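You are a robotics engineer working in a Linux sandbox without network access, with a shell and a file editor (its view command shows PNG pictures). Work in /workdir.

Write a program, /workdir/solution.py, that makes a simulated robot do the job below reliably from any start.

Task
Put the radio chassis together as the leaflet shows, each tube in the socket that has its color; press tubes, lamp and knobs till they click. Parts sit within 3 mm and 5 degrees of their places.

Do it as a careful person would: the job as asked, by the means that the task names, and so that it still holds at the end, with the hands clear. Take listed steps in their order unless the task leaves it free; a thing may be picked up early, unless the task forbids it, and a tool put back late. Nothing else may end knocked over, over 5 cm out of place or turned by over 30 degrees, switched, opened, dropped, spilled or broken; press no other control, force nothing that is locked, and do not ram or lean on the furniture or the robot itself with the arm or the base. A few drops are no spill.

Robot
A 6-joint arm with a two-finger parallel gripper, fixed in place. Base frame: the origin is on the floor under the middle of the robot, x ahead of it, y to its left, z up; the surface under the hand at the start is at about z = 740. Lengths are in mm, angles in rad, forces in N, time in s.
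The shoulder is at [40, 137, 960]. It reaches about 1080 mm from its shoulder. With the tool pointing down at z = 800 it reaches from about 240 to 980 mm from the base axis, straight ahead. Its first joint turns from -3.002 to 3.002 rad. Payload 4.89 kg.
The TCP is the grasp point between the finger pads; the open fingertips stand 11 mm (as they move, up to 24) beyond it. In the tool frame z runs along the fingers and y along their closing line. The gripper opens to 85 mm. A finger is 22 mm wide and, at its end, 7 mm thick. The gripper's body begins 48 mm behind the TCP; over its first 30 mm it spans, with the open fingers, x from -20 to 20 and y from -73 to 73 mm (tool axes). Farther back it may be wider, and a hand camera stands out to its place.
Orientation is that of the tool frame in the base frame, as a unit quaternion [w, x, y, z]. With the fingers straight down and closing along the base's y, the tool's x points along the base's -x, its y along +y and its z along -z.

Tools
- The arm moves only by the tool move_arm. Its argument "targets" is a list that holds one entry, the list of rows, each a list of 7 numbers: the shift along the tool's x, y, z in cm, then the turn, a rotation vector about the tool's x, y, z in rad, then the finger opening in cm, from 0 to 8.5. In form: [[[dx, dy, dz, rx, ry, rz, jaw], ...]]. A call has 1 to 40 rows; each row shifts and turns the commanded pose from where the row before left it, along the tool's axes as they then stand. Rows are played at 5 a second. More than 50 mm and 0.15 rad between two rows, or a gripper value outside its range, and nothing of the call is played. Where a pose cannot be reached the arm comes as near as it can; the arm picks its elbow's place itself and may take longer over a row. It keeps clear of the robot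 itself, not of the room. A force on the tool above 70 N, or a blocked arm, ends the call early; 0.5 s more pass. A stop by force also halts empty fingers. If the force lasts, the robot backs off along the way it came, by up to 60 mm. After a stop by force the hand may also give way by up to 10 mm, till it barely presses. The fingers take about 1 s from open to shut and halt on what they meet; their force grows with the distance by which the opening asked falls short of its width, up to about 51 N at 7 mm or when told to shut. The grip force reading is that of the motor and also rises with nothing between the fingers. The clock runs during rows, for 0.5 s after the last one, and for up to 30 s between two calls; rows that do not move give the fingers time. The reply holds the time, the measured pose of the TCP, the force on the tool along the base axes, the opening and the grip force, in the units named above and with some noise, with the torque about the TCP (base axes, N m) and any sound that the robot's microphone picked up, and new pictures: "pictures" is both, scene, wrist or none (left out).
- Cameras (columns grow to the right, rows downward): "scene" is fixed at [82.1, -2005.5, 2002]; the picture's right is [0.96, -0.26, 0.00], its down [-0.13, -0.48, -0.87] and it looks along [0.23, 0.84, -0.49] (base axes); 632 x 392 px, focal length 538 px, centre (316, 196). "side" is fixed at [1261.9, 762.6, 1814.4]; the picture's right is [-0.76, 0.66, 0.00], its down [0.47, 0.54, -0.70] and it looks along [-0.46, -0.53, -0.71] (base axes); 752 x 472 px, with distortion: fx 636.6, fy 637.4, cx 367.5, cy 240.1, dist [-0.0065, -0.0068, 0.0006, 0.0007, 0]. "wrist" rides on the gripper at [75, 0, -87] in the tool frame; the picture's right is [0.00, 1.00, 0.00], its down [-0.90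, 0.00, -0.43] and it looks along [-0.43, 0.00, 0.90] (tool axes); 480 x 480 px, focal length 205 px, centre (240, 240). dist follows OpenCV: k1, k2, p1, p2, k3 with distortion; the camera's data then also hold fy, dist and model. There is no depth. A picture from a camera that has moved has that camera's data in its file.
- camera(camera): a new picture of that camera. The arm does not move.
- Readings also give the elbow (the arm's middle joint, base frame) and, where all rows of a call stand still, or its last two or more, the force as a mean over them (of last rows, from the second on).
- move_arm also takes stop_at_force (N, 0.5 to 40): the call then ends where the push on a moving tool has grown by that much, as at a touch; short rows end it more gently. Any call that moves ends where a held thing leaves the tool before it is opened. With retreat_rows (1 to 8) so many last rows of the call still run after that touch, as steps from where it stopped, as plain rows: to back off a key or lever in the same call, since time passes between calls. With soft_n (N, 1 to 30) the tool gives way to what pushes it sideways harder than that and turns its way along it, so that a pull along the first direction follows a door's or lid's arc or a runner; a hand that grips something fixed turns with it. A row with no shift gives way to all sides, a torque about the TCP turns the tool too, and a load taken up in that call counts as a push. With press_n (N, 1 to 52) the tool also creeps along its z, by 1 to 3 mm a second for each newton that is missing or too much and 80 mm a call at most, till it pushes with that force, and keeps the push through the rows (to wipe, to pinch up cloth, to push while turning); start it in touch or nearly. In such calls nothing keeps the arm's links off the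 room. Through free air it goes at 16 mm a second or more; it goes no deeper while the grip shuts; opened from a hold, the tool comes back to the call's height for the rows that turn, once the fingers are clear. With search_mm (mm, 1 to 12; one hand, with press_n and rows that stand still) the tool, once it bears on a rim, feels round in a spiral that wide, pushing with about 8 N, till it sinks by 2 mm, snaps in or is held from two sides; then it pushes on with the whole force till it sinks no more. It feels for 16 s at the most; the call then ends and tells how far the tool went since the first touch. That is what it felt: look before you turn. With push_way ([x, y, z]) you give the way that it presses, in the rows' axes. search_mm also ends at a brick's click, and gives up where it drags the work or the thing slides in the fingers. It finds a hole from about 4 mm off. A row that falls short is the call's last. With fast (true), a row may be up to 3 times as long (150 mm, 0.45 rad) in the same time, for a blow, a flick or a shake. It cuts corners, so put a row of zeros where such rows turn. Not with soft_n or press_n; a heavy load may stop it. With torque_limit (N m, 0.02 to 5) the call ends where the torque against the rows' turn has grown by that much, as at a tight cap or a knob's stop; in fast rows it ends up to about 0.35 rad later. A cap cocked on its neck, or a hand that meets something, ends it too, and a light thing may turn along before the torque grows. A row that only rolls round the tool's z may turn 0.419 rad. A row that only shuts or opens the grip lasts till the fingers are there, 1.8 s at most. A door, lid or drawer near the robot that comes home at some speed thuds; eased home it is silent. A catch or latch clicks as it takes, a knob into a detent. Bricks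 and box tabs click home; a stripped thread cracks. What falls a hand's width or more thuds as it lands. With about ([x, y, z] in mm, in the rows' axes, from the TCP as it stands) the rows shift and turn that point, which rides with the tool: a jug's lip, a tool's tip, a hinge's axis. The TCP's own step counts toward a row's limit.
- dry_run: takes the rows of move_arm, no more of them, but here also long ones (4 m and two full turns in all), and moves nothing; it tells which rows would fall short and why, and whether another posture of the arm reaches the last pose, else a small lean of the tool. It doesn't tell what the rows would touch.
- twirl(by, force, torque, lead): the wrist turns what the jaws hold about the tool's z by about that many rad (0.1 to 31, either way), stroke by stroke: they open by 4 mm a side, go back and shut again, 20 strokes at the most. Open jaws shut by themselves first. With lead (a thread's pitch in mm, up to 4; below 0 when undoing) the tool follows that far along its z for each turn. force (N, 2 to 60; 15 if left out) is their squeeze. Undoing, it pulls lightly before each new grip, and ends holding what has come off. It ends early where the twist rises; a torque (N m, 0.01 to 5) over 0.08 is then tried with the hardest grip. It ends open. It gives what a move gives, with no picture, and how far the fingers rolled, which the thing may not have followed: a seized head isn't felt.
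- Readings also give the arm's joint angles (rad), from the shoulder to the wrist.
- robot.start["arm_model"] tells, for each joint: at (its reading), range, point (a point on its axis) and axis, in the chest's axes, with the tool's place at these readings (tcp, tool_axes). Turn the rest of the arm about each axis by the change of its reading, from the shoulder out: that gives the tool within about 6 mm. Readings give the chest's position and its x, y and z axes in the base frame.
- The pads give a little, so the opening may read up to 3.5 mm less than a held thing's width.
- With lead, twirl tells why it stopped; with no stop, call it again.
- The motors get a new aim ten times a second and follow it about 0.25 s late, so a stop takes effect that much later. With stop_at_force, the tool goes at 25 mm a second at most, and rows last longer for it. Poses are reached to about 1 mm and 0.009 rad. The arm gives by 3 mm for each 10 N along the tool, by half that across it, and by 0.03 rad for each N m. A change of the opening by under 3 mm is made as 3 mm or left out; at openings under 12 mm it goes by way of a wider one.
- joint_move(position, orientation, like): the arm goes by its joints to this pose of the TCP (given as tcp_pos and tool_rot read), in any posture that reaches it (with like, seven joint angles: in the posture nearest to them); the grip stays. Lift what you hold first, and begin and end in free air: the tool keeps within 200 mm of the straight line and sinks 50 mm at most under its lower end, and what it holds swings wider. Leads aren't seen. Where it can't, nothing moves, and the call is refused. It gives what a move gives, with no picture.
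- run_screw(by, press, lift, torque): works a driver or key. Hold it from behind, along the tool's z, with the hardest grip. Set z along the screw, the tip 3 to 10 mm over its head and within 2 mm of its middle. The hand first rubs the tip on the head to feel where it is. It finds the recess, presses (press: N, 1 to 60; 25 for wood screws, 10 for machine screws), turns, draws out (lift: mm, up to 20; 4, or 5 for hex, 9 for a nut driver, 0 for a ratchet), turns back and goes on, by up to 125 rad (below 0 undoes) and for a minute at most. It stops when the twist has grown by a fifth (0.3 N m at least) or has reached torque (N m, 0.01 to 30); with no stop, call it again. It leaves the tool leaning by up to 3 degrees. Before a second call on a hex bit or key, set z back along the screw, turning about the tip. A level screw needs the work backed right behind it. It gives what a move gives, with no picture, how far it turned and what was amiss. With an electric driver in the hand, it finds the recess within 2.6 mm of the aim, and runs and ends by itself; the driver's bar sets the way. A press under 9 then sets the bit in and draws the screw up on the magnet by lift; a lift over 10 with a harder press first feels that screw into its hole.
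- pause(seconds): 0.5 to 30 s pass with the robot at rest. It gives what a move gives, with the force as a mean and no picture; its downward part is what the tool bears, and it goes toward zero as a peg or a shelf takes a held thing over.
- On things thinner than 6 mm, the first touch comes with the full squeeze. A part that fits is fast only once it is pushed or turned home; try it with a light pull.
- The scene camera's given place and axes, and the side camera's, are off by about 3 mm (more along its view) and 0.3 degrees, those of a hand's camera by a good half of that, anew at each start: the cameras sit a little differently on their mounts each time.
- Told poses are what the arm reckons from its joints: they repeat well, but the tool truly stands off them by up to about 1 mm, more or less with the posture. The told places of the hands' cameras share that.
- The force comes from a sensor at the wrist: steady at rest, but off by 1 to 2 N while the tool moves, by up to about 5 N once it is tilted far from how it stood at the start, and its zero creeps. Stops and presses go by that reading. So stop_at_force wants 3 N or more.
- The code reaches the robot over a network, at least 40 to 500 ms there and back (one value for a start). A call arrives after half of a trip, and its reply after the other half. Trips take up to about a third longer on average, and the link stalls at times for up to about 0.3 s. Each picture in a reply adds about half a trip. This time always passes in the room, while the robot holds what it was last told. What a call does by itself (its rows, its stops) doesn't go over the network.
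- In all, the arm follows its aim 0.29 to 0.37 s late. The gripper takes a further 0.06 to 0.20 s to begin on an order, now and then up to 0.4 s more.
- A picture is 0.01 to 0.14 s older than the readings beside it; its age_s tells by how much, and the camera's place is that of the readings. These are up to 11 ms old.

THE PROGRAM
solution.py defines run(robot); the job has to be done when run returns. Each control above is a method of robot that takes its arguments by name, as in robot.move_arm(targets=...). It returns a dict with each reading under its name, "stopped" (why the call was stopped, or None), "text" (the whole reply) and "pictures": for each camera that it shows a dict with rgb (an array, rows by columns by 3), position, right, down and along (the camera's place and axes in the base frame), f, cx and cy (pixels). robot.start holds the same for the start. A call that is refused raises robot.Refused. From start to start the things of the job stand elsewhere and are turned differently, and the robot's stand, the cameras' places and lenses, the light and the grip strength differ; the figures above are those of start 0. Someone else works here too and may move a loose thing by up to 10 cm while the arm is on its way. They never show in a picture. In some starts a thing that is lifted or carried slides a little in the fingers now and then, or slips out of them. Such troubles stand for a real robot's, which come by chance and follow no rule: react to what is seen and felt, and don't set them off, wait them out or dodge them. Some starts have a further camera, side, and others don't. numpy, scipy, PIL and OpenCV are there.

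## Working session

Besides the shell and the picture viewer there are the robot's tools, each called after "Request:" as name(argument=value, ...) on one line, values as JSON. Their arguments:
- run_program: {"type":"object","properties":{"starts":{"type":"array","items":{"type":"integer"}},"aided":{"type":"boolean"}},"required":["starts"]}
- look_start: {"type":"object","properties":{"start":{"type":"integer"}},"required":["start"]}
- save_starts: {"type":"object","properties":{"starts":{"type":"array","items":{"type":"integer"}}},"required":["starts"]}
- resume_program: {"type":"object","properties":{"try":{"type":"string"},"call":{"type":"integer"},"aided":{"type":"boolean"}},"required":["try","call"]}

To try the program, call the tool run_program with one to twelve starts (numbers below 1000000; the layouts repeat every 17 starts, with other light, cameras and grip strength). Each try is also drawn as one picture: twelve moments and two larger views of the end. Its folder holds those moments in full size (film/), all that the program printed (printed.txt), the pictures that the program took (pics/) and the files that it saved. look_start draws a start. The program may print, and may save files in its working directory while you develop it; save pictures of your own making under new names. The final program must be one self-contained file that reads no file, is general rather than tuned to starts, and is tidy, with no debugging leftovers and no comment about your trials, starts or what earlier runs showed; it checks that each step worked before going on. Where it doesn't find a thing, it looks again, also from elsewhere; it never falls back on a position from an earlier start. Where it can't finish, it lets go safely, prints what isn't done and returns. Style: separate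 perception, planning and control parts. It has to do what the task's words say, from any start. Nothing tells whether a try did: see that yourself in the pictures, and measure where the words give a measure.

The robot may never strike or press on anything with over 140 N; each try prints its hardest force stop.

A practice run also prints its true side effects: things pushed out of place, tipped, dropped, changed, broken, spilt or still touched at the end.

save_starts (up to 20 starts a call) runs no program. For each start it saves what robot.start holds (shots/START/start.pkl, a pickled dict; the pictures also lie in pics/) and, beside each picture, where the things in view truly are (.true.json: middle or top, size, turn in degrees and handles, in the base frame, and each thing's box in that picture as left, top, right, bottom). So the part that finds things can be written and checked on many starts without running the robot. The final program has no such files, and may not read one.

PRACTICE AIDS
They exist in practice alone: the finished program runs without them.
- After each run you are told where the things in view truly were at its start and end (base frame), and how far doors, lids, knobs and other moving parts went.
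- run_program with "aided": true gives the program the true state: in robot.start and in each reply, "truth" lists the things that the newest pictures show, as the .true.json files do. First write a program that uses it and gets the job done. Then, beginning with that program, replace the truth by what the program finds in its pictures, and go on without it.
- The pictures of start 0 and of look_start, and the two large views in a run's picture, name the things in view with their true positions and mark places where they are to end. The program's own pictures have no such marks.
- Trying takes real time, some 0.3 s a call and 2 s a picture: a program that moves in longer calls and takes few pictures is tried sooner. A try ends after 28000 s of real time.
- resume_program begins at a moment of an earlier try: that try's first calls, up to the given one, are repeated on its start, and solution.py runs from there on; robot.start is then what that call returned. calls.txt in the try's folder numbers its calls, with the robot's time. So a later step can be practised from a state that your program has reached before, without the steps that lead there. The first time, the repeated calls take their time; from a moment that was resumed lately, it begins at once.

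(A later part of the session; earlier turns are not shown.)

```bash
cd /workdir && cat src/e_control.py src/z_dev.py build.py
```

```text
# ======================================================================================
# Control
# ======================================================================================

ROUNDS = 3
ON_RIM = 3.5


class Trouble(Exception):
    """A step didn't work."""


class Arm:
    """Turns poses into the robot's calls, and keeps track of the pose that the robot is told to hold."""

    def __init__(self, robot):
        self.robot, self.reply = robot, robot.start
        self.aim, self.opening, self.clicks = self.pose, FULL_OPENING, 0

    @property
    def pose(self):
        return read_pose(self.reply)

    @property
    def force(self):
        return np.array(self.reply.get('mean force', self.reply['contact_force']))

    @property
    def width(self):
        return self.reply['gripper_width']

    def follow(self, poses, rest=2, **options):
        """Moves through the poses and rests for some rows. False if the robot stopped short."""
        poses = np.array([self.aim, *poses, *[poses[-1]] * rest])
        steps = inverse(poses[:-1]) @ poses[1:]
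        rows = np.c_[steps[:, :3, 3] / 10, rotation_vector(steps), np.full(len(steps), self.opening / 10)]
        for chunk in np.array_split(rows, -(-len(rows) // 40)):
            self.reply = self.robot.move_arm(targets=[chunk.tolist()], **options)
            self.clicks += 'snap' in self.reply['text']
            trace(self, poses[-1], options)  # dev
            if self.reply['stopped'] or 'out of reach' in self.reply['text']:
                self.aim = self.pose
                return False
        self.aim = poses[-1]
        return True

    def slide(self, goal, step=10.0, **options):
        """Moves straight to a pose near by, in rows of this length."""
        offset, twist = goal[:3, 3] - self.aim[:3, 3], rotation_vector(goal @ inverse(self.aim))
        t = np.linspace(0, 1, 2 + int(max(length(offset) / step, length(twist) / 0.06)))[1:, None]
        return self.follow(moved(turn(t * twist) @ frame(self.aim[:3, :3]), self.aim[:3, 3] + t * offset), **options)

    def settle(self, share=0.5):
        """Brings the reckoned aim nearer to the measured pose; for use at rest in free air."""
        pose = self.pose
        self.aim = moved(turned(self.aim, share * rotation_vector(pose @ inverse(self.aim)), self.aim[:3, 3]),
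                         share * (pose[:3, 3] - self.aim[:3, 3]))

    def set_fingers(self, opening):
        self.opening = min(opening, FULL_OPENING)
        self.follow([self.aim])

    def feel_for_hole(self, force):
        """Lets the robot feel round for the hole under a part that bears on its rim."""
        self.follow([self.aim], press_n=force, search_mm=4, push_way=(-self.aim[2, :3]).tolist())
        self.aim = self.pose

    def press_till_click(self, free_force, limit, lowest):
        """Pushes down ever harder, till a click is heard, the force is at its limit or the tool at its lowest."""
        clicks = self.clicks
        for force in (*np.arange(14, limit, 7), limit):
            missing = force - (self.force - free_force)[2]
            if self.clicks > clicks or self.pose[2, 3] < lowest:
                break
            if missing > 1:
                self.slide(moved(self.aim, -max(0.33 * missing, 1.2) * UP), 1.5)

    def unload(self, free_force):
        """Eases off till the tool barely presses."""
        for _ in range(3):
            push = (self.force - free_force)[2]
            if push > 4:
                self.slide(moved(self.aim, max(0.33 * (push - 1), 1.2) * UP), 4)


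class Assembly:
    """Does the job: looks round, then fills the leaflet's seats in turn and checks each."""

    def __init__(self, robot):
        self.arm = Arm(robot)
        self.scene = Scene(robot.start)
        self.planner = Planner(self.scene, robot.start)
        self.held = self.grip = self.taken_from = None

    # ---- Moving and looking

    def go(self, goal, **options):
        """Moves to a pose, over everything that is known."""
        route = self.planner.route(self.arm.aim, goal, self.arm.width, self.held, self.grip)
        if route is None:
            raise Trouble('there is no free way')
        if not self.arm.follow(route, rest=3, **options):
            raise Trouble('the arm stopped on its way')
        self.arm.settle()

    def view_from(self, pose):
        self.go(pose, pictures='wrist')
        return self.last_view()

    def last_view(self):
        view = View(self.arm.reply, self.scene.camera)
        if self.held:
            self.held.pose = view.tool @ inverse(self.grip)
        keep(self, view)  # dev
        return view

    def look_from(self, poses):
        """Pictures from those of the poses that there is a free way to."""
        views = []
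        for pose in poses:
            if pose is not None and self.planner.route(self.arm.aim, pose, self.arm.width, self.held, self.grip) is not None:
                views.append(self.view_from(pose))
        if not views:
            raise Trouble('there is no free place to look from')
        return views

    def look_round(self, point, headings, slants, distance):
        """Pictures of a point from several sides; the headings count from the robot's line of sight."""
        bearing = np.arctan2(*(point - self.planner.kinematics.base)[1::-1])
        roll = self.planner.kinematics.solve(self.arm.aim)[0][3]
        return self.look_from([self.planner.viewpoint(point, bearing + heading, slant, distance)
                               for heading, slant in zip(sorted(headings, reverse=roll < 0), cycle(slants))])

    def survey(self):
        """Finds the chassis, the trays and the parts."""
        scene, views = self.scene, []
        for height, spacing in ((270, 220), (205, 150)):
            views += self.look_from(self.planner.overview(height, spacing))
            scene.camera.learn_light(views)
            if scene.find_fixture(scene.chassis, scene.volume([scene.chassis], views, *TABLE_AREA), views, lambda places: places[..., 0] > 0):
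                break
        else:
            raise Trouble('the chassis is not to be seen')
        views += self.look_round(scene.chassis.middle, (-2.4, -1.5, -0.8, 0, 0.8, 1.5, 2.4), (0.3, 0.9), 250)
        scene.calibrate(views)
        volume = scene.volume(scene.trays, views, *TABLE_AREA, 40)
        trays = [tray for tray in scene.trays if scene.find_fixture(tray, volume, views, scene.clear_of_fixtures, 10)]
        for tray in trays:
            views += self.look_round(tray.middle + 20 * UP, (-2.6, -1.7, -0.85, 0, 0.85, 1.7, 2.6), (0.35, 0.6), 275)
            scene.adjust_tray(tray, views)
        if not scene.find_parts(views):
            views += self.look_from(self.planner.overview(205, 150))
            scene.find_parts(views)
        for tray in trays:
            scene.adjust_tray(tray, views)

    def search(self, thing):
        """Looks for a thing round the place where it was last, and then all over the table."""
        scene, views = self.scene, []
        if thing in scene.parts:
            thing.lose()
        place = thing.lost_at if thing.pose is None else thing.middle
        if place is not None:
            place = np.array([*place[:2], scene.floor + 25])
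            views = self.look_round(place, (-2.2, -1.1, 0, 1.1, 2.2), (0.35, 0.55), 230 + thing.shape.radius / 2)
            if scene.find_again(thing, views, place, 135 + thing.shape.radius):
                return
        views += self.look_from(self.planner.overview(225, 150))
        if not scene.find_again(thing, views, *TABLE_AREA):
            raise Trouble(f'the {thing.name} is not to be seen')

    def inspect(self, part):
        """Takes a fresh look at a part and its neighbours, and finds what has moved. Returns the pictures."""
        scene = self.scene
        for _ in range(2):
            if part.pose is not None:
                views = self.look_round(part.middle, (-0.7, 0.7), (0.45,), 200)
                if scene.track(part, views, 2.5):
                    for thing in scene.doubted(scene.things(part, *scene.seated_parts()), views):
                        self.search(thing)
                    return views
            self.search(part)
        raise Trouble('it cannot be made out')

    def find_dot(self, can, views):
        """Settles which end of a can has the dot, looking at its ends if need be."""
        for sign in (1, -1):
            if self.scene.turn_dot_up(can, views):
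                return
            heading = np.arctan2(*(-sign * can.pose[1::-1, 2]))
            views = self.look_from([self.planner.viewpoint(can.middle, heading, 0.7, 200)])
        if not self.scene.turn_dot_up(can, views):
            raise Trouble('its dot is not to be seen')

    # ---- Handling

    def take(self, part, transfer, views):
        """Grips a part and lifts it."""
        arm, scene, planned = self.arm, self.scene, part.pose
        arm.set_fingers(transfer.pick.opening)
        view = self.view_from(backed_off(transfer.pick.tool))
        if scene.doubted([part], [view]) or not scene.track(part, views + [view]):
            raise Trouble('it is no longer where it was')
        tool = part.spun_like(part.pose, planned) @ inverse(planned) @ transfer.pick.tool
        if length((tool - transfer.pick.tool)[:3, 3]) > 3:
            raise Trouble('it has shifted')
        if not arm.slide(tool, 2.5, stop_at_force=6):
            if length((arm.pose - tool)[:3, 3]) > 2.5:
                arm.slide(backed_off(tool))
                raise Trouble('the fingers met something')
            arm.slide(backed_off(arm.aim, 1.2))
        grip = inverse(part.pose) @ tool @ shift(*(apply(inverse(tool), arm.pose[:3, 3]) * (1, 0, 1)))
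        arm.set_fingers(0)
        if not -4.5 < arm.width - transfer.width < 2.5:
            arm.set_fingers(max(transfer.pick.opening, arm.width + 6))
            arm.slide(backed_off(tool))
            raise Trouble('the fingers did not meet it rightly')
        self.held, self.grip, part.failures = part, grip, -1
        self.taken_from = replace(transfer, place=transfer.pick, target=part.pose, seat=None)
        if not arm.slide(moved(arm.aim, self.planner.lift(part, tool, transfer.width)), 7, rest=0):
            raise Trouble('the lift was stopped')

    def still_holds(self):
        return self.arm.width > max(self.taken_from.width - 7, 1)

    def line_up(self, transfer):
        """Holds the part over its target, by pictures of both. Returns the stance at the target."""
        scene, part, seat, stance = self.scene, self.held, transfer.seat, transfer.place
        for _ in range(5):
            view = self.view_from(moved(stance.tool, ((seat.depth if seat else 0) + HOVER) * UP))
            if not self.still_holds():
                raise Trouble('it slipped out of the fingers')
            grip = scene.track_held(part, self.grip, view, self.taken_from.pick.tool)
            if grip is None:
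                raise Trouble('it cannot be made out in the fingers')
            self.grip, part.pose = grip, view.tool @ inverse(grip)
            if seat and not scene.track_chassis(view):
                self.search(scene.chassis)
            target = scene.seat_pose(seat) if seat else transfer.target
            previous, stance = stance.tool, self.planner.corrected(stance, part, grip, transfer.width, target, seat)
            if stance.tool is None:
                raise Trouble('it has slid too far in the fingers')
            if length((stance.tool - previous)[:3, 3]) < 2.5 and length(rotation_vector(inverse(previous) @ stance.tool)) < 0.04:
                return stance
        raise Trouble('it keeps shifting in the fingers')

    def insert(self, tool, seat):
        """Lowers the held part into its seat, and presses it as hard as the grip bears. True if it went in."""
        arm = self.arm

        def height():
            return arm.pose[2, 3] - tool[2, 3]

        arm.slide(moved(tool, (seat.depth + 3) * UP))
        free_force, clicks = arm.force, arm.clicks
        arm.slide(moved(tool, -5 * UP), 1.5, stop_at_force=5)
        report(f'  TOUCH {seat.name} {arm.pose[:3, 3] - tool[:3, 3]}')  # dev
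        if height() > ON_RIM and arm.clicks == clicks and self.still_holds() and not any(seat.nudges):
            arm.feel_for_hole(10)
            report(f'  FELT {seat.name} {arm.pose[:3, 3] - tool[:3, 3]}')  # dev
        inside = height() < max(seat.depth - 3, ON_RIM) if seat.clicks else height() < ON_RIM
        if seat.clicks and inside and arm.clicks == clicks and self.still_holds():
            arm.press_till_click(free_force, 0.45 * arm.reply['gripper_force'], arm.pose[2, 3] - 4)
        report(f'  PRESSED {seat.name} {arm.pose[:3, 3] - tool[:3, 3]} clicks {arm.clicks - clicks} F {arm.force - free_force}')  # dev
        arm.unload(free_force)
        return inside or arm.clicks > clicks

    def press_home(self, part):
        """Presses on a part that stands in its seat with the shut fingertips, till it clicks."""
        arm, stance = self.arm, self.planner.pressing(part)
        if stance.tool is None:
            raise Trouble('there is no room to press it')
        self.go(self.planner.raised(arm.aim, stance.tool[2, 3] + HOVER))
        arm.set_fingers(0)
        self.go(moved(stance.tool, 8 * UP))
        free_force = arm.force
        arm.slide(moved(stance.tool, -5 * UP), 1.5, stop_at_force=5)
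        arm.press_till_click(free_force, 60, stance.tool[2, 3] - 7)
        report(f'  TIP {part.name} {arm.pose[:3, 3] - stance.tool[:3, 3]} F {arm.force - free_force}')  # dev
        arm.slide(moved(stance.tool, 25 * UP), 5)
        arm.settle(1.0)

    def let_go(self, opening):
        """Opens the fingers, draws them back and takes a picture."""
        arm, part = self.arm, self.held
        part.pose, self.held = arm.pose @ inverse(self.grip), None
        arm.set_fingers(max(opening, 14))
        arm.slide(backed_off(arm.aim), 8, pictures='wrist')
        arm.settle(1.0)

    def put_down(self, stance):
        """Lowers the held part till it rests, and lets go."""
        self.arm.slide(moved(stance.tool, -8 * UP), 1.3, stop_at_force=4)
        report(f'  DOWN {self.arm.pose[:3, 3] - stance.tool[:3, 3]}')  # dev
        self.let_go(stance.opening)

    def put_in(self, transfer):
        """Puts the held part into its seat, checks that it sits there, and sees that it has clicked."""
        arm, scene, part, seat = self.arm, self.scene, self.held, transfer.seat
        clicks = arm.clicks
        for nudge in seat.nudges:
            stance = self.line_up(transfer)
            if self.insert(moved(stance.tool, nudge * scene.chassis.pose[:3, 1]), seat):
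                break
            transfer = replace(transfer, place=stance)
            arm.slide(moved(arm.aim, (stance.tool[2, 3] + seat.depth + HOVER - arm.aim[2, 3]) * UP), 4)
        else:
            raise Trouble('it does not go in')
        self.let_go(stance.opening)
        part.pose = part.spun_like(scene.seat_pose(seat), part.pose)
        if not (scene.track(part, [self.last_view()]) and scene.is_seated(part, seat)):
            self.inspect(part)
            if not scene.is_seated(part, seat):
                raise Trouble('it does not sit in its place')
        report(f'  SEATED {part.name} {change(part, scene.seat_pose(seat), part.pose, scene.chassis.pose)}')  # dev
        part.pose = part.spun_like(scene.seat_pose(seat), part.pose)
        if seat.clicks and arm.clicks == clicks:
            self.press_home(part)
            if arm.clicks == clicks:
                raise Trouble('it does not click')
        seat.part = part

    def fill(self, seat):
        """Brings a part to a seat, by way of the table if it has to be taken anew."""
        parts = [part for part in self.scene.loose_parts() if part.name == seat.name]
        part = min(parts, key=lambda part: part.failures - (0 if part.pose is None else 0.5 * part.pose[2, 2]))
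        part.failures += 1
        for _ in range(4):
            views = self.inspect(part)
            if part.name == 'coil can':
                self.find_dot(part, views)
            transfer = self.planner.next_transfer(part, seat)
            taken, transfer = (part, transfer) if transfer or part.failures < 2 else self.planner.clearing(part) or (part, None)
            if transfer is None:
                raise Trouble('there is no way to take it')
            plan_note(taken, transfer)  # dev
            self.take(taken, transfer, views)
            if transfer.seat:
                return self.put_in(transfer)
            self.put_down(self.line_up(transfer))
        raise Trouble('it cannot be brought into a fitting pose')

    def recover(self):
        """After trouble: puts down what is held, lifts the hand, and looks for what has slipped out of it."""
        arm, part = self.arm, self.held
        if part and self.still_holds():
            for transfer in (self.planner.way_to_table(part, self.grip, self.taken_from.width), self.taken_from):
                if transfer and self.held and self.still_holds():
                    with suppress(Trouble):
                        self.go(moved(transfer.place.tool, 25 * UP))
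                        self.put_down(transfer.place)
        if self.held and self.still_holds():
            self.put_down(Stance(0, moved(arm.aim, -200 * UP), arm.width + 10))
        if self.held:
            part.pose, self.held = arm.pose @ inverse(self.grip), None
            part.lose()
        arm.slide(self.planner.raised(arm.aim, self.scene.floor + 170), 5, stop_at_force=10)
        if part and part.pose is None:
            arm.set_fingers(FULL_OPENING)
            self.search(part)

    # ---- The job

    def do_step(self, seats):
        """Fills the seats of one step, the farthest first. A seat that gives trouble twice waits for the others."""
        for _, seat, _ in product(range(ROUNDS), sorted(seats, key=lambda seat: -seat.place[0]), range(2)):
            if skip(seat): continue  # dev
            try:
                if seat.part is None:
                    self.fill(seat)
            except Trouble as trouble:
                print(f'{seat.name}: {trouble}')
                report(f'TROUBLE {seat.name}: {trouble}')  # dev
                with suppress(Trouble):
                    self.recover()
        if ONLY: return True  # dev
        return all(seat.part for seat in seats)

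    def check_result(self):
        """Looks at the chassis with the hand clear, and frees the seats whose parts don't sit in them."""
        scene = self.scene
        views = self.look_round(scene.chassis.middle, (-1.4, 0, 1.4), (0.35,), 290)
        for part in scene.doubted(scene.seated_parts(), views):
            report(f'TROUBLE final check {part.name}')  # dev
            next(seat for seat in scene.seats if seat.part is part).part = None

    def work(self):
        self.survey()
        dump(self)  # dev
        if all(self.do_step(seats) for seats in self.scene.steps):
            self.check_result()


def run(robot):
    assembly = Assembly(robot)
    try:
        assembly.work()
    except (Trouble, robot.Refused) as trouble:
        print('The job is given up:', trouble)
        with suppress(Trouble, robot.Refused):
            assembly.recover()
    missing = [seat.name for seat in assembly.scene.seats if seat.part is None]
    print('Not done: ' + ', '.join(missing) if missing else 'The radio is put together.')


import pickle, time, resource
LOGFILE = None
ONLY = None
SHOTS = []
def report(text):
    if LOGFILE: print(text, file=LOGFILE, flush=True)
def describe(part):
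    if part.pose is None: return 'none'
    z = part.pose[:3, 2]
    return f'{np.round(part.middle, 1)} tilt {np.degrees(angle_between(z, UP)):.1f} az {np.degrees(np.arctan2(z[1], z[0])):.0f} yaw {np.degrees(np.arctan2(part.pose[1, 0], part.pose[0, 0])):.1f}'
def change(part, a, b, axes=np.eye(4)):
    R = axes[:3, :3]; b = part.spun_like(b, a)
    return f'foot {np.round((b[:3, 3] - a[:3, 3]) @ R, 1)} deg {np.round(np.degrees(rotation_vector(b @ inverse(a)) @ R), 1)}'
CALLS = [0]
def trace(arm, goal, options):
    CALLS[0] += 1; r = arm.reply
    extra = [l for l in r['text'].split('\n') if l.split(':')[0] not in ('t', 'tcp_pos', 'tool_rot', 'contact_force', 'moment', 'gripper_width', 'gripper_force', 'joint angles', 'elbow', 'chest position', 'chest axes', "joints allow a turn about the tool's z of", 'mean force') and 'picture' not in l]
    report(f"    #{CALLS[0]} t{r['t']:.0f} {np.round(r['tcp_pos'], 1)} e{np.round(arm.pose[:3, 3] - goal[:3, 3], 1)} r{length(rotation_vector(inverse(goal) @ arm.pose)):.3f} F{arm.force} w{arm.width} g{r['gripper_force']} {' '.join(options)} {' '.join(extra)[:200]}")
def state(job):
    s = job.scene
    return dict(mount=s.camera.mount.copy(), floor=s.floor, poses=[x.pose for x in (s.chassis, *s.trays, *s.parts)], seats=[s.parts.index(x.part) if x.part else None for x in s.seats], held=s.parts.index(job.held) if job.held else None, grip=job.grip)
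def keep(job, view):
    r = {k: v for k, v in job.arm.reply.items() if k != 'truth'}; w = dict(r['pictures']['wrist']); w['rgb'] = cv2.imencode('.png', w['rgb'])[1]; r['pictures'] = {'wrist': w}
    r['state'] = state(job); r['call'] = CALLS[0]; SHOTS.append(r); report(f'    view {len(SHOTS) - 1}')
def dump(job):
    report(f'SURVEYED {len(SHOTS)} views, mount {(inverse(job.scene.camera.told) @ job.scene.camera.mount)[:3, 3]} floor {job.scene.floor:.1f}')
    job.surveyed = len(SHOTS), state(job)
def skip(seat): return ONLY is not None and not any(n in seat.name for n in ONLY)
def plan_note(part, t):
    lean = lambda s: np.degrees(np.arccos(np.clip(-s.tool[2, 2], -1, 1)))
    report(f"PLAN {part.name} {describe(part)} lean {lean(t.pick):.0f}>{lean(t.place):.0f} {'seat' if t.seat else 'stage'} cost {t.cost:.1f} open {t.pick.opening:.0f} w {t.width:.0f}")
def run(robot):
    global LOGFILE
    LOGFILE = open('log.txt', 'w'); job = Assembly(robot); t = time.process_time()
    try:
        job.work()
        print('not done:', [seat.name for seat in job.scene.seats if seat.part is None])
    finally:
        st = dict(robot.start); st.pop('truth', None); st['pictures'] = {'wrist': {k: v for k, v in st['pictures']['wrist'].items() if k != 'rgb'}}
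        pickle.dump(dict(shots=SHOTS, start=st, surveyed=getattr(job, 'surveyed', None), end=state(job)), open('views.pkl', 'wb'))
        print(f"calls {CALLS[0]} views {len(SHOTS)} t {job.arm.reply['t']:.0f} cpu {time.process_time() - t:.0f} mem {resource.getrusage(resource.RUSAGE_SELF).ru_maxrss // 1024}")
np.set_printoptions(suppress=True, linewidth=170, precision=2)
"""build.py [final | name,name,...]: joins src/ into solution.py"""
import glob,sys
final=sys.argv[1:]==['final']
parts=[open(f).read().strip('\n') for f in sorted(glob.glob('/workdir/src/[a-z]_*.py')) if not(final and 'z_dev' in f)]
text='\n\n\n'.join(parts)+'\n'
if final: text=''.join(l for l in text.splitlines(True) if not l.rstrip().endswith('# dev'))
elif sys.argv[1:]: text+=f'ONLY = {sys.argv[1].split(",")!r}\n'
compile(text,'solution.py','exec'); open('/workdir/solution.py','w').write(text); print(len(text.splitlines()),'lines')
```

```bash
cd /workdir/dev && cat t22.py | head -50; cat lg.py; grep -h TIP ../runs/013*/log.txt | head; time python t22.py 207 209
```

```text
"""replays the survey of recorded runs"""
from rv import *
import resource
for name in sys.argv[1:]:
    t=time.time(); r=Run(name); sc=r.sc; st=r.d['surveyed'][1]; n=28 if name=='102' else 30; V=[r.view(k) for k in range(n)]; LOG.clear()
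    sc.find_fixture(sc.chassis,sc.volume([sc.chassis],V[:9],*TABLE_AREA),V[:9],lambda p:p[...,0]>0); sc.calibrate(V[:n-14])
    vol=sc.volume(sc.trays,V[:n-14],*TABLE_AREA,40)
    for tr in sc.trays: sc.find_fixture(tr,vol,V[:n-14],sc.clear_of_fixtures,10); sc.adjust_tray(tr,V)
    sc.find_parts(V)
    for tr in sc.trays: sc.adjust_tray(tr,V)
    print(name,'%.0fs'%(time.time()-t),resource.getrusage(0).ru_maxrss//1024,'floor %.1f'%sc.floor,[l.split('[')[0][8:] for l in LOG if 'found' in l and float(l.split('[')[0].replace('none','').split()[-1])<0.8],[l[2:] for l in LOG[:5] if 'adjust' not in l])
    print('  ',[(x.name,round(length(x.middle-apply(p,x.shape.middle)),1)) for x,p in zip((sc.chassis,*sc.trays,*sc.parts),st['poses']) if x.pose is not None and x.name not in('coil can','shield','small knob') and length(x.middle-apply(p,x.shape.middle))>1.5])
"""lg.py run-prefix: one line per part and start"""
import sys,glob,re
for d in sorted(glob.glob(f'/workdir/runs/{sys.argv[1]}*')):
    try: L=open(d+'/log.txt').read().split('\n')
    except FileNotFoundError: print(d,'no log'); continue
    out=[]; full=len(sys.argv)>2
    for l in L:
        t=l.strip()
        if t.startswith('SURVEYED'): out.append(re.sub(r'\s+',' ',t[9:])+'\n')
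        elif t.startswith('TROUBLE'): out.append('!!'+t[8:]+'\n')
        elif t.startswith('PLAN'):
            m=re.search(r'PLAN (.*?) \[.*lean (\S+) (\S+)',t); a,b=map(int,m[2].split('>'))
            if full or b>20 or m[3]=='stage': out.append(f"{m[1].split()[0]}:{m[2]}{'S' if m[3]=='stage' else ''}")
        elif t.startswith('FELT'): out.append('felt-'+t.split()[1])
        elif t.startswith('found') and (' 0.00 ' in t or any('views' in o for o in out)): out.append('<'+' '.join(t.split('[')[0].split()[1:])+'>')
        elif t.startswith('SEATED'):
            v=[float(x) for x in re.findall(r'-?\d+\.\d*',t)]
            if max(map(abs,v[:3]))>2.2 or max(map(abs,v[3:]))>3.5: out.append('('+re.sub(r'\s+',' ',t[7:])+')')
    s=int(d.split('start')[-1]); print(f'== {s} L{s%17} seated {sum("SEATED" in l for l in L)}',' '.join(out))
  TIP black tube [ 0.47  0.06 -1.36] F [-4.52  2.02 21.18]
  TIP white tube [ 0.73  0.06 -1.4 ] F [-2.02  1.41 20.05]
  TIP green tube [ 0.21 -0.31 -1.47] F [-3.95  2.41 22.08]
  TIP red tube [ 0.62 -0.24 -1.43] F [-2.25  1.06 14.89]
  TIP gold tube [ 0.68 -0.23 -1.37] F [-4.68  1.03 23.42]
  TIP lamp [ 0.8  -0.14 -2.1 ] F [-1.96  0.71 15.55]
  TIP black tube [-0.1   0.26 -0.33] F [-2.92  0.56 19.59]
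  TIP white tube [ 0.2  -0.31  0.33] F [-3.45 -0.82 19.09]
  TIP red tube [ 0.46 -0.06 -0.71] F [-3.94  1.2  21.02]
  TIP gold tube [-0.62  0.27 -0.7 ] F [-3.19  0.65 19.2 ]
207 45s 693 floor 741.4 ['red tube 0.78 ', 'black tube 0.74 ', 'shield 0.76 ', 'shield 0.72 '] ['chassis [0.53, 0.16, 0.1, 0.23, 0.0, 0.11]', 'tube tray [0.48, 0.11, 0.13, 0.14, 0.2, 0.14, 0.12, 0.09, 0.08, 0.13]', 'parts tray [0.6, 0.11, 0.49, 0.35, 0.1, 0.09, 0.25, 0.1, 0.13, 0.12]']
   []
209 46s 840 floor 740.7 ['capacitor 0.78 ', 'red tube 0.78 ', 'green tube 0.78 ', 'black tube 0.77 ', 'shield 0.75 '] ['chassis [0.55, 0.15, 0.0, 0.0, 0.12, 0.0]', 'tube tray [0.49, 0.16, 0.09, 0.28, 0.08, 0.07, 0.11, 0.09, 0.1, 0.13]', 'parts tray [0.49, 0.12, 0.08, 0.34, 0.23, 0.07, 0.09, 0.27, 0.12, 0.13]']
   []
real	1m30.823s
user	1m30.398s
sys	0m2.567s
```

Request:
run_program(starts=[306,308,309,310])

```text
start 306: the program ran to its end; ended at 1116 s after 256 calls; force stops 0; side effects: none; picture: runs/014_start306/film.png
truly, at the start (base frame, mm): radio chassis middle [784.0, -60.0, 785.0], turned -89.0 degrees; tube shield middle [494.0, 317.0, 773.0], turned -180.0 degrees; coil can middle [506.0, -276.0, 776.0], turned 109.0 degrees; tube shield middle [513.0, 120.0, 773.0], turned -142.0 degrees; coil can middle [714.0, -463.0, 776.0], turned -73.0 degrees; filter capacitor middle [615.0, 157.0, 779.0], turned -90.0 degrees; radio speaker middle [686.0, -297.0, 788.0], turned -90.0 degrees; dial plate middle [610.0, -355.0, 760.0], turned -90.0 degrees; gold radio tube middle [770.0, 173.0, 755.0], turned -130.0 degrees; red radio tube middle [574.0, 245.0, 760.0], turned 25.0 degrees; green radio tube middle [685.0, 157.0, 779.0], turned -90.0 degrees; white radio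 tube middle [685.0, 235.0, 789.0], turned -90.0 degrees; black radio tube middle [615.0, 313.0, 791.0], turned -90.0 degrees; dial lamp middle [546.0, 194.0, 753.0], turned 0.0 degrees; small radio knob middle [614.0, -478.0, 753.0], turned -114.0 degrees; large tuning knob middle [552.0, -269.0, 755.0], turned -179.0 degrees
truly, at the end (base frame, mm): radio chassis middle [784.0, -60.0, 785.0], turned -89.0 degrees; tube shield middle [494.0, 317.0, 773.0], turned -180.0 degrees; coil can middle [788.0, -121.0, 810.0], turned -179.0 degrees; tube shield middle [513.0, 120.0, 773.0], turned -142.0 degrees; coil can middle [787.0, -2.0, 810.0], turned 0.0 degrees; filter capacitor middle [932.0, 69.0, 751.0], turned -160.0 degrees; radio speaker middle [686.0, -297.0, 788.0], turned -90.0 degrees; dial plate middle [610.0, -355.0, 760.0], turned -90.0 degrees; gold radio tube middle [770.0, 173.0, 755.0], turned -130.0 degrees; red radio tube middle [574.0, 245.0, 760.0], turned 25.0 degrees; green radio tube middle [685.0, 157.0, 779.0], turned -90.0 degrees; white radio tube middle [685.0, 235.0, 789.0], turned -90.0 degrees; black radio tube middle [615.0, 313.0, 791.0], turned -90.0 degrees; dial lamp middle [546.0, 194.0, 753.0], turned 0.0 degrees; small radio knob middle [614.0, -478.0, 753.0], turned -114.0 degrees; large tuning knob middle [552.0, -269.0, 755.0], turned -179.0 degrees
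capacitor: the arm stopped on its way
capacitor: the capacitor is not to be seen
coil can: the arm stopped on its way
coil can: the fingers met something
capacitor: the capacitor is not to be seen
capacitor: the capacitor is not to be seen
coil can: the fingers met something
capacitor: the capacitor is not to be seen
capacitor: the capacitor is not to be seen
not done: ['capacitor', 'green tube', 'red tube', 'gold tube', 'black tube', 'white tube', 'shield', 'shield', 'lamp', 'speaker', 'dial plate', 'small knob', 'large knob', 'small knob']
calls 256 views 211 t 1116 cpu 144 mem 540

start 308: the program ran to its end; ended at 1405 s after 367 calls; force stops 0; side effects: none; picture: runs/014_start308/film.png
truly, at the start (base frame, mm): radio chassis middle [780.0, -161.0, 785.0], turned -95.0 degrees; tube shield middle [513.0, 257.0, 772.0], turned 11.0 degrees; coil can middle [682.0, -483.0, 776.0], turned -90.0 degrees; tube shield middle [508.0, 183.0, 775.0], turned -9.0 degrees; coil can middle [682.0, -545.0, 776.0], turned -90.0 degrees; filter capacitor middle [615.0, 57.0, 779.0], turned -90.0 degrees; radio speaker middle [686.0, -397.0, 788.0], turned -90.0 degrees; dial plate middle [610.0, -455.0, 760.0], turned -90.0 degrees; gold radio tube middle [615.0, 135.0, 785.0], turned -90.0 degrees; red radio tube middle [734.0, 71.0, 754.0], turned -7.0 degrees; green radio tube middle [685.0, 57.0, 779.0], turned -90.0 degrees; white radio tube middle [746.0, 152.0, 757.0], turned -17.0 degrees; black radio tube middle [615.0, 213.0, 791.0], turned -90.0 degrees; dial lamp middle [528.0, 29.0, 753.0], turned -179.0 degrees; small radio knob middle [537.0, -511.0, 755.0], turned 105.0 degrees; large tuning knob middle [500.0, -388.0,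 754.0], turned 73.0 degrees
truly, at the end (base frame, mm): radio chassis middle [780.0, -161.0, 785.0], turned -95.0 degrees; tube shield middle [795.0, -44.0, 809.0], turned -37.0 degrees; coil can middle [790.0, -103.0, 810.0], turned -6.0 degrees; tube shield middle [783.0, -164.0, 809.0], turned -43.0 degrees; coil can middle [777.0, -222.0, 810.0], turned -6.0 degrees; filter capacitor middle [847.0, -116.0, 813.0], turned -107.0 degrees; radio speaker middle [731.0, -58.0, 822.0], turned -95.0 degrees; dial plate middle [718.0, -202.0, 816.0], turned -95.0 degrees; gold radio tube middle [795.0, -43.0, 821.0], turned -98.0 degrees; red radio tube middle [784.0, -163.0, 821.0], turned -97.0 degrees; green radio tube middle [773.0, -282.0, 815.0], turned -141.0 degrees; white radio tube middle [852.0, -49.0, 825.0], turned 71.0 degrees; black radio tube middle [840.0, -184.0, 827.0], turned -127.0 degrees; dial lamp middle [723.0, -167.0, 795.0], turned -158.0 degrees; small radio knob middle [706.0, -270.0, 829.0], turned 144.0 degrees; large tuning knob middle [712.0, -209.0, 829.0], turned 48.0 degrees
not done: []
calls 367 views 138 t 1405 cpu 143 mem 540

start 309: the program ran to its end; ended at 1371 s after 373 calls; force stops 0; side effects: none; picture: runs/014_start309/film.png
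truly, at the start (base frame, mm): radio chassis middle [804.0, -168.0, 785.0], turned -90.0 degrees; tube shield middle [489.0, 160.0, 772.0], turned 31.0 degrees; coil can middle [524.0, -520.0, 776.0], turned -143.0 degrees; tube shield middle [517.0, 84.0, 775.0], turned -100.0 degrees; coil can middle [568.0, -302.0, 754.0], turned -13.0 degrees; filter capacitor middle [580.0, 28.0, 779.0], turned -62.0 degrees; radio speaker middle [625.0, -266.0, 757.0], turned 0.0 degrees; dial plate middle [610.0, -455.0, 760.0], turned -90.0 degrees; gold radio tube middle [615.0, 135.0, 785.0], turned -90.0 degrees; red radio tube middle [685.0, 213.0, 785.0], turned -90.0 degrees; green radio tube middle [744.0, 183.0, 753.0], turned 15.0 degrees; white radio tube middle [820.0, 77.0, 758.0], turned 177.0 degrees; black radio tube middle [615.0, 213.0, 791.0], turned -90.0 degrees; dial lamp middle [678.0, 270.0, 747.0], turned 91.0 degrees; small radio knob middle [680.0, -574.0, 754.0], turned 31.0 degrees; large tuning knob middle [498.0, -439.0, 753.0], turned -103.0 degrees
truly, at the end (base frame, mm): radio chassis middle [804.0, -168.0, 785.0], turned -90.0 degrees; tube shield middle [810.0, -50.0, 809.0], turned 27.0 degrees; coil can middle [808.0, -229.0, 810.0], turned -90.0 degrees; tube shield middle [808.0, -170.0, 809.0], turned -121.0 degrees; coil can middle [809.0, -110.0, 810.0], turned -90.0 degrees; filter capacitor middle [867.0, -118.0, 813.0], turned -64.0 degrees; radio speaker middle [747.0, -69.0, 821.0], turned -90.0 degrees; dial plate middle [746.0, -214.0, 816.0], turned -91.0 degrees; gold radio tube middle [809.0, -50.0, 821.0], turned -87.0 degrees; red radio tube middle [808.0, -170.0, 821.0], turned -149.0 degrees; green radio tube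 middle [807.0, -290.0, 815.0], turned 166.0 degrees; white radio tube middle [867.0, -50.0, 825.0], turned -134.0 degrees; black radio tube middle [866.0, -186.0, 827.0], turned -117.0 degrees; small radio knob middle [741.0, -143.0, 829.0], turned 48.0 degrees; large tuning knob middle [741.0, -221.0, 829.0], turned -121.0 degrees; small radio knob middle [740.0, -283.0, 829.0], turned 12.0 degrees
not done: []
calls 373 views 126 t 1371 cpu 116 mem 535

start 310: the program ran to its end; ended at 433 s after 84 calls; force stops 0; side effects: none; picture: runs/014_start310/film.png
truly, at the start (base frame, mm): radio chassis middle [857.0, -102.0, 785.0], turned -94.0 degrees; tube shield middle [597.0, 293.0, 775.0], turned 44.0 degrees; coil can middle [735.0, -451.0, 776.0], turned -14.0 degrees; tube shield middle [588.0, 77.0, 775.0], turned 81.0 degrees; coil can middle [574.0, -432.0, 776.0], turned -28.0 degrees; filter capacitor middle [665.0, 107.0, 779.0], turned -90.0 degrees; radio speaker middle [736.0, -347.0, 788.0], turned -90.0 degrees; dial plate middle [660.0, -405.0, 760.0], turned -90.0 degrees; gold radio tube middle [665.0, 185.0, 785.0], turned -90.0 degrees; red radio tube middle [735.0, 263.0, 785.0], turned -90.0 degrees; green radio tube middle [827.0, 174.0, 753.0], turned 143.0 degrees; white radio tube middle [847.0, 111.0, 758.0], turned 150.0 degrees; black radio tube middle [665.0, 263.0, 791.0], turned -90.0 degrees; dial lamp middle [559.0, 189.0, 753.0], turned -52.0 degrees; small radio knob middle [637.0, -530.0, 752.0], turned -2.0 degrees; large tuning knob middle [596.0, -284.0, 754.0], turned 107.0 degrees
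truly, at the end (base frame, mm): radio chassis middle [857.0, -102.0, 785.0], turned -94.0 degrees; tube shield middle [597.0, 293.0, 775.0], turned 44.0 degrees; coil can middle [865.0, -44.0, 810.0], turned 86.0 degrees; tube shield middle [588.0, 77.0, 775.0], turned 81.0 degrees; coil can middle [811.0, -132.0, 799.0], turned -48.0 degrees; filter capacitor middle [923.0, -57.0, 813.0], turned -105.0 degrees; radio speaker middle [736.0, -347.0, 788.0], turned -90.0 degrees; dial plate middle [660.0, -405.0, 760.0], turned -90.0 degrees; gold radio tube middle [665.0, 185.0, 785.0], turned -90.0 degrees; red radio tube middle [735.0, 263.0, 785.0], turned -90.0 degrees; green radio tube middle [827.0, 174.0, 753.0], turned 143.0 degrees; white radio tube middle [847.0, 111.0, 758.0], turned 150.0 degrees; black radio tube middle [665.0, 263.0, 791.0], turned -90.0 degrees; dial lamp middle [563.0, 191.0, 753.0], turned 28.0 degrees; small radio knob middle [637.0, -530.0, 752.0], turned -2.0 degrees; large tuning knob middle [596.0, -284.0, 754.0], turned 107.0 degrees
coil can: the arm stopped on its way
coil can: there is no way to take it
coil can: there is no way to take it
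coil can: there is no way to take it
coil can: there is no way to take it
coil can: there is no way to take it
not done: ['coil can', 'green tube', 'red tube', 'gold tube', 'black tube', 'white tube', 'shield', 'shield', 'lamp', 'speaker', 'dial plate', 'small knob', 'large knob', 'small knob']
calls 84 views 58 t 433 cpu 116 mem 538
```

```bash
cd /workdir && python dev/lg.py 014; grep -n -B14 -A6 "TROUBLE" runs/014_start306/log.txt | cut -c1-260 | head -90
```

```text
== 306 L0 seated 2 30 views, mount [ 1.84 0.55 -0.98] floor 740.9
 !!capacitor: the arm stopped on its way
 <capacitor 0.55 none> <capacitor 0.55 none> <capacitor 0.55 none> <capacitor 0.55 none> !!capacitor: the capacitor is not to be seen
 !!coil can: the arm stopped on its way
 <coil can 0.89> coil:24>60S !!coil can: the fingers met something
 <capacitor 0.55 none> <capacitor 0.55 none> !!capacitor: the capacitor is not to be seen
 <capacitor 0.55 none> <capacitor 0.55 none> !!capacitor: the capacitor is not to be seen
 coil:25>60S !!coil can: the fingers met something
 coil:12>75 <capacitor 0.55 none> <capacitor 0.55 none> !!capacitor: the capacitor is not to be seen
 <capacitor 0.55 none> <capacitor 0.55 none> !!capacitor: the capacitor is not to be seen

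== 308 L2 seated 16 50 views, mount [ 0.24 0. -2.14] floor 742.4
 felt-black white:29>60 felt-white red:19>75S lamp:59>30 felt-small
== 309 L3 seated 16 30 views, mount [ 0.24 2.61 -0.8 ] floor 740.9
 coil:2>0S coil:59>30 white:39>45 green:61>30 felt-green felt-shield lamp:43>45 speaker:57>26S
== 310 L4 seated 2 30 views, mount [0.8 0.1 0.35] floor 740.8
 !!coil can: the arm stopped on its way
 <coil can 0.94> !!coil can: there is no way to take it
 !!coil can: there is no way to take it
 !!coil can: there is no way to take it
 !!coil can: there is no way to take it
 !!coil can: there is no way to take it

103-    #32 t199 [617.2 157.4 884.5] e[0.1 0.3 0.6] r0.003 F[-0.09 -0.3  -0.36] w85.2 g0.0 pictures 
104-    view 31
105-  track capacitor True 0.68 n175 foot [-0.5 -0.2  0.5] deg [-0.  0.  0.]
106-  watch 
107-PLAN capacitor [614.8 156.7 780.4] tilt 0.0 az 13 yaw 0.2 lean 0>0 seat cost 0.0 open 37 w 21
108-    #33 t202 [617.2 157.4 884.5] e[0.1 0.1 0.3] r0.002 F[-0.03 -0.25 -0.24] w37.6 g0.0  
109-    #34 t206 [614.7 156.2 853.5] e[-0.1 -0.5  0.6] r0.006 F[-0.38 -0.55 -0.53] w37.6 g0.1 pictures 
110-    view 32
111-  watch 
112-  track capacitor True 0.68 n265 foot [-0.1 -0.   0.3] deg [-0.  0.  0.]
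113-    #35 t211 [615.1 156.9 808.1] e[ 0.4  0.2 -0.1] r0.006 F[-0.05  0.25 -0.08] w37.6 g0.2 stop_at_force 
114-    #36 t213 [615.1 156.8 808.3] e[0.4 0.1 0.1] r0.006 F[-0.12  0.23  0.11] w20.8 g43.8  
115-    #37 t215 [614.8 157.  843.1] e[ 0.1  0.3 -0.1] r0.006 F[ 0.2  0.3 -1.1] w20.8 g44.1  
116-    #38 t219 [843.9  -7.7 905.1] e[-1.3  1.1 39. ] r0.003 F[ 0.5  0.4 -0.7] w0.0 g35.0 pictures stopped in row 15: the held thing left the tool; the commanded pose is now the measured one
117:TROUBLE capacitor: the arm stopped on its way
118-    #39 t220 [843.9  -7.6 910.7] e[ 0.   0.1 -0.2] r0.004 F[ 0.05  0.62 -0.76] w0.0 g35.8 stop_at_force 
119-    #40 t223 [843.9  -7.6 910.6] e[ 0.   0.1 -0.3] r0.003 F[-0.08  0.63 -0.81] w84.8 g0.0  
120-    #41 t230 [847.   -9.7 913.9] e[-0.2  0.9  0.4] r0.005 F[ 0.33 -0.13 -0.62] w84.8 g0.1 pictures 
121-    view 33
122-    #42 t234 [828.7 -37.9 909.5] e[-0.3  0.4 -0.1] r0.004 F[ 0.43 -0.24 -0.6 ] w84.8 g0.0 pictures 
123-    view 34
--
210-    view 76
211-    #85 t406 [836.1 188.7 965.4] e[ 0.4  0.2 -0.5] r0.003 F[ 0.28 -0.21 -0.58] w84.8 g0.1 pictures 
212-    view 77
213-    #86 t409 [856.8  -7.9 965. ] e[ 0.2  0.1 -0.9] r0.003 F[ 0.03 -0.33 -0.16] w84.8 g0.1 pictures 
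214-    view 78
215-    #87 t412 [ 831.7 -204.2  965.5] e[-0.3 -0.  -0.4] r0.000 F[ 0.23  0.15 -0.32] w84.8 g0.0 pictures 
216-    view 79
217-    #88 t416 [ 762.4 -389.4  965.7] e[-0.6  0.  -0.2] r0.004 F[0.14 0.05 0.11] w84.8 g0.1 pictures 
218-    view 80
219-    #89 t419 [ 652.8 -553.7  965.4] e[-0.7  0.2 -0.5] r0.002 F[-0.27 -0.03 -0.22] w84.8 g0.0 pictures 
220-    view 81
221-    #90 t422 [ 508.3 -688.3  965.8] e[-0.8  0.7 -0.1] r0.004 F[ 0.41  0.16 -0.42] w84.8 g0.2 pictures 
222-    view 82
223-  found capacitor 0.55 none
224:TROUBLE capacitor: the capacitor is not to be seen
225-    #91 t429 [ 508.3 -688.3  965.8] e[-0.4  0.3 -0. ] r0.002 F[ 0.42  0.13 -0.41] w84.8 g0.0 stop_at_force 
226-    #92 t434 [ 507.7 -276.9  881. ] e[ 0.5  0.3 -0. ] r0.003 F[ 0.49 -0.08 -0.31] w84.8 g0.0 pictures 
227-    view 83
228-    #93 t439 [ 504.9 -277.7  881. ] e[ 0.  -0.1 -0. ] r0.004 F[ 0.14  0.12 -0.12] w84.8 g0.0 pictures 
229-    view 84
230-  track coil can True 0.76 n195 foot [ 0.  -0.8 -0.6] deg [-0.7 -0.   1.1]
--
258-    view 89
259-  track coil can True 0.77 n196 foot [-0.2 -0.2  0.4] deg [0. 0. 0.]
260-  watch 
261-  dot votes [0.59 0.74]
262-PLAN coil can [ 714.  -463.2  776.6] tilt 0.0 az 131 yaw 16.1 lean 0>0 seat cost 0.0 open 44 w 28
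263-    #106 t479 [ 713.7 -464.3  880.7] e[0.3 0.1 0.1] r0.002 F[ 0.13 -0.14  0.13] w43.6 g0.0  
264-    #107 t482 [ 713.5 -463.6  845.3] e[-0.5 -0.4  0.3] r0.009 F[0.39 0.12 0.17] w43.6 g0.1 pictures 
265-    view 90
266-  watch 
267-  track coil can True 0.75 n282 foot [-0. -0. -0.] deg [-0.  -0.   0.2]
268-    #108 t487 [ 713.8 -463.7  799.9] e[-0.1 -0.4 -0. ] r0.003 F[-0.21 -0.12 -0.49] w43.6 g0.1 stop_at_force 
269-    #109 t489 [ 713.8 -463.7  800.1] e[-0.1 -0.4  0.2] r0.003 F[-0.18 -0.09 -0.28] w28.1 g43.8  
270-    #110 t491 [ 713.5 -463.2  834.5] e[-0.4  0.1 -0.4] r0.003 F[ 0.1  0.4 -0.8] w28.1 g43.9  
271-    #111 t494 [ 768.  -124.6  913.7] e[ -19.  -122.8   57. ] r0.344 F[-0.5  0.3 -0.3] w0.0 g23.2 pictures stopped in row 16: the held thing left the tool; the commanded pose is now the measured one
272:TROUBLE coil can: the arm stopped on its way
273-    #112 t496 [ 768.1 -124.1  913.7] e[0.1 0.5 0. ] r0.000 F[-1.07 -0.3  -0.16] w0.0 g35.2 stop_at_force 
274-    #113 t498 [ 768.1 -124.1  913.7] e[0.1 0.5 0. ] r0.000 F[-1.08 -0.3  -0.14] w85.2 g0.1  
275-    #114 t505 [ 770.6 -127.6  913.3] e[-0.3  0.6 -0.4] r0.005 F[ 0.16  0.09 -0.5 ] w85.2 g0.2 pictures 
276-    view 91
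277-    #115 t510 [ 748.4 -152.6  909.8] e[ 0.1 -0.  -0.1] r0.004 F[ 0.11 -0.09 -0.53] w85.2 g0.0 pictures 
278-    view 92
--
296-    view 98
297-  dot votes [-0.09]
298-    #123 t552 [ 749.5 -222.3  877.4] e[ 0.1  0.8 -0.1] r0.004 F[0.06 0.65 0.02] w85.2 g0.1 pictures 
299-    view 99
300-  dot votes [0.12]
301-PLAN coil can [ 731.9 -259.8  757.3] tilt 83.0 az -117 yaw -157.9 lean 24>60 stage cost 4.6 open 34 w 28
302-    #124 t563 [ 749.4 -223.   877.5] e[-0.  -0.3  0.1] r0.002 F[0.17 0.3  0.05] w34.4 g0.1  
303-    #125 t570 [ 737.2 -255.9  871.9] e[ 8.  21.6 56.3] r1.270 F[-0.4 -0.3 -0.4] w34.4 g0.1 pictures 
304-    #126 t576 [ 729.7 -277.3  815.7] e[0.5 0.2 0.1] r0.004 F[-0.02 -0.65 -0.44] w34.4 g0.1 pictures 
305-    view 100
306-  watch 
307-  track coil can True 0.60 n285 foot [-0.   0.3  0.5] deg [ 1.  -0.1  0.4]
308-    #127 t581 [ 734.3 -260.6  778. ] e[ 0.4 -0.4  3.6] r0.004 F[ 0.4 -0.3 -0.4] w34.4 g0.0 stop_at_force stopped in row 19: the force on the tool changed by as much as was asked; the commanded pose now lies on the row's line, as far along as the tool got
309-    #128 t583 [ 728.9 -278.   815.5] e[-0.5  0.4  0.2] r0.004 F[-0.1   0.38 -0.56] w34.4 g0.0  
310:TROUBLE coil can: the fingers met something
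311-    #129 t588 [ 729.3 -278.   910.4] e[-0.1  0.4 -0.5] r0.004 F[-0.19 -0.7  -0.66] w34.4 g0.0 stop_at_force 
312-    #130 t593 [846.8 -11.1 912.6] e[-0.4 -0.5 -0.9] r0.005 F[-0.17 -0.45 -0.79] w34.4 g0.0 pictures 
313-    view 101
314-    #131 t598 [829.7 -37.9 909.1] e[ 0.7  0.4 -0.5] r0.006 F[ 0.55  0.05 -0.3 ] w34.4 g0.1 pictures 
315-    view 102
316-    #132 t603 [838.6  -9.6 913.5] e[-0.3 -0.6  0. ] r0.004 F[-0.11 -0.42 -0.12] w34.4 g0.1 pictures 
--
350-    view 119
351-    #149 t667 [836.9 189.  965.4] e[ 1.2  0.5 -0.5] r0.004 F[ 0.17 -0.01 -0.43] w34.4 g0.1 pictures 
```

```bash
cd /workdir && grep -n -B14 -A16 -m1 "TROUBLE" runs/014_start310/log.txt | cut -c1-300
```

```text
132-    view 36
133-  track coil can True 0.72 n218 foot [ 0.  -0.4 -0.4] deg [ 0. -0.  1.]
134-  watch 
135-  dot votes [0.68 0.61]
136-PLAN coil can [ 574.  -431.9  776.7] tilt 0.0 az 159 yaw 62.5 lean 0>0 seat cost 0.0 open 44 w 28
137-    #45 t235 [ 575.1 -431.9  883.7] e[0.2 0.  1. ] r0.002 F[-0.48  0.08 -0.37] w44.4 g0.1  
138-    #46 t238 [ 574.5 -432.2  845.8] e[ 0.5 -0.3  0.8] r0.005 F[-0.5   0.2   0.25] w44.4 g0.1 pictures 
139-    view 37
140-  watch 
141-  track coil can True 0.74 n304 foot [ 0.1 -0.  -0.1] deg [-0. -0.  0.]
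142-    #47 t244 [ 573.8 -431.8  800.1] e[-0.3  0.1  0.2] r0.005 F[-0.26  0.2   0.59] w44.4 g0.0 stop_at_force 
143-    #48 t245 [ 573.9 -432.   800.4] e[-0.2 -0.1  0.5] r0.007 F[-0.63  0.38  0.41] w28.1 g36.8  
144-    #49 t247 [ 573.9 -431.8  834.6] e[-0.2  0.1 -0.3] r0.007 F[-0.2  0.1 -0.5] w28.1 g36.6  
145-    #50 t252 [ 857.2 -164.2  879.6] e[ 0.9  0.1 23. ] r0.008 F[-0.9  0.4 -0.2] w0.0 g27.8 pictures stopped in row 20: the held thing left the tool; the commanded pose is now the measured one
146:TROUBLE coil can: the arm stopped on its way
147-    #51 t254 [ 856.8 -164.   911.4] e[-0.4  0.2  0.6] r0.000 F[-0.52  0.8  -0.47] w0.0 g28.2 stop_at_force 
148-    #52 t257 [ 856.8 -164.   911.4] e[-0.4  0.2  0.6] r0.000 F[-0.41  0.87 -0.58] w85.2 g0.0  
149-    #53 t263 [ 859.5 -168.8  913.9] e[-0.2 -0.  -0.5] r0.005 F[-0.33  0.26 -0.17] w85.2 g0.2 pictures 
150-    view 38
151-    #54 t268 [ 836.7 -191.7  910.7] e[ 0.7 -0.3  0.3] r0.005 F[-0.14 -0.09 -0.11] w85.2 g0.1 pictures 
152-    view 39
153-    #55 t273 [ 852.3 -163.1  914.7] e[0.1 0.4 0.3] r0.002 F[-0.29 -0.18  0.17] w85.2 g0.0 pictures 
154-    view 40
155-    #56 t278 [ 847.9 -131.1  910.6] e[ 0.  -0.1  0.2] r0.003 F[-0.32  0.16 -0.11] w85.2 g0.1 pictures 
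156-    view 41
157-    #57 t282 [ 860.7 -160.3  914. ] e[-0.2  0.2 -0.4] r0.003 F[-0.68  0.73 -0.12] w85.2 g0.0 pictures 
158-    view 42
159-  found coil can 0.94 [ 810.5 -131.3  799.7] tilt 78.6 az 133 yaw 125.8
160-  track coil can True 0.73 n463 foot [-0.   0.  -0.1] deg [0.1 0.1 0. ]
161-    #58 t290 [ 810.9 -132.3  904.4] e[ 0.2 -0.3  0.1] r0.005 F[-0.11 -0.01 -0.11] w85.2 g0.1 pictures 
162-    view 43
```

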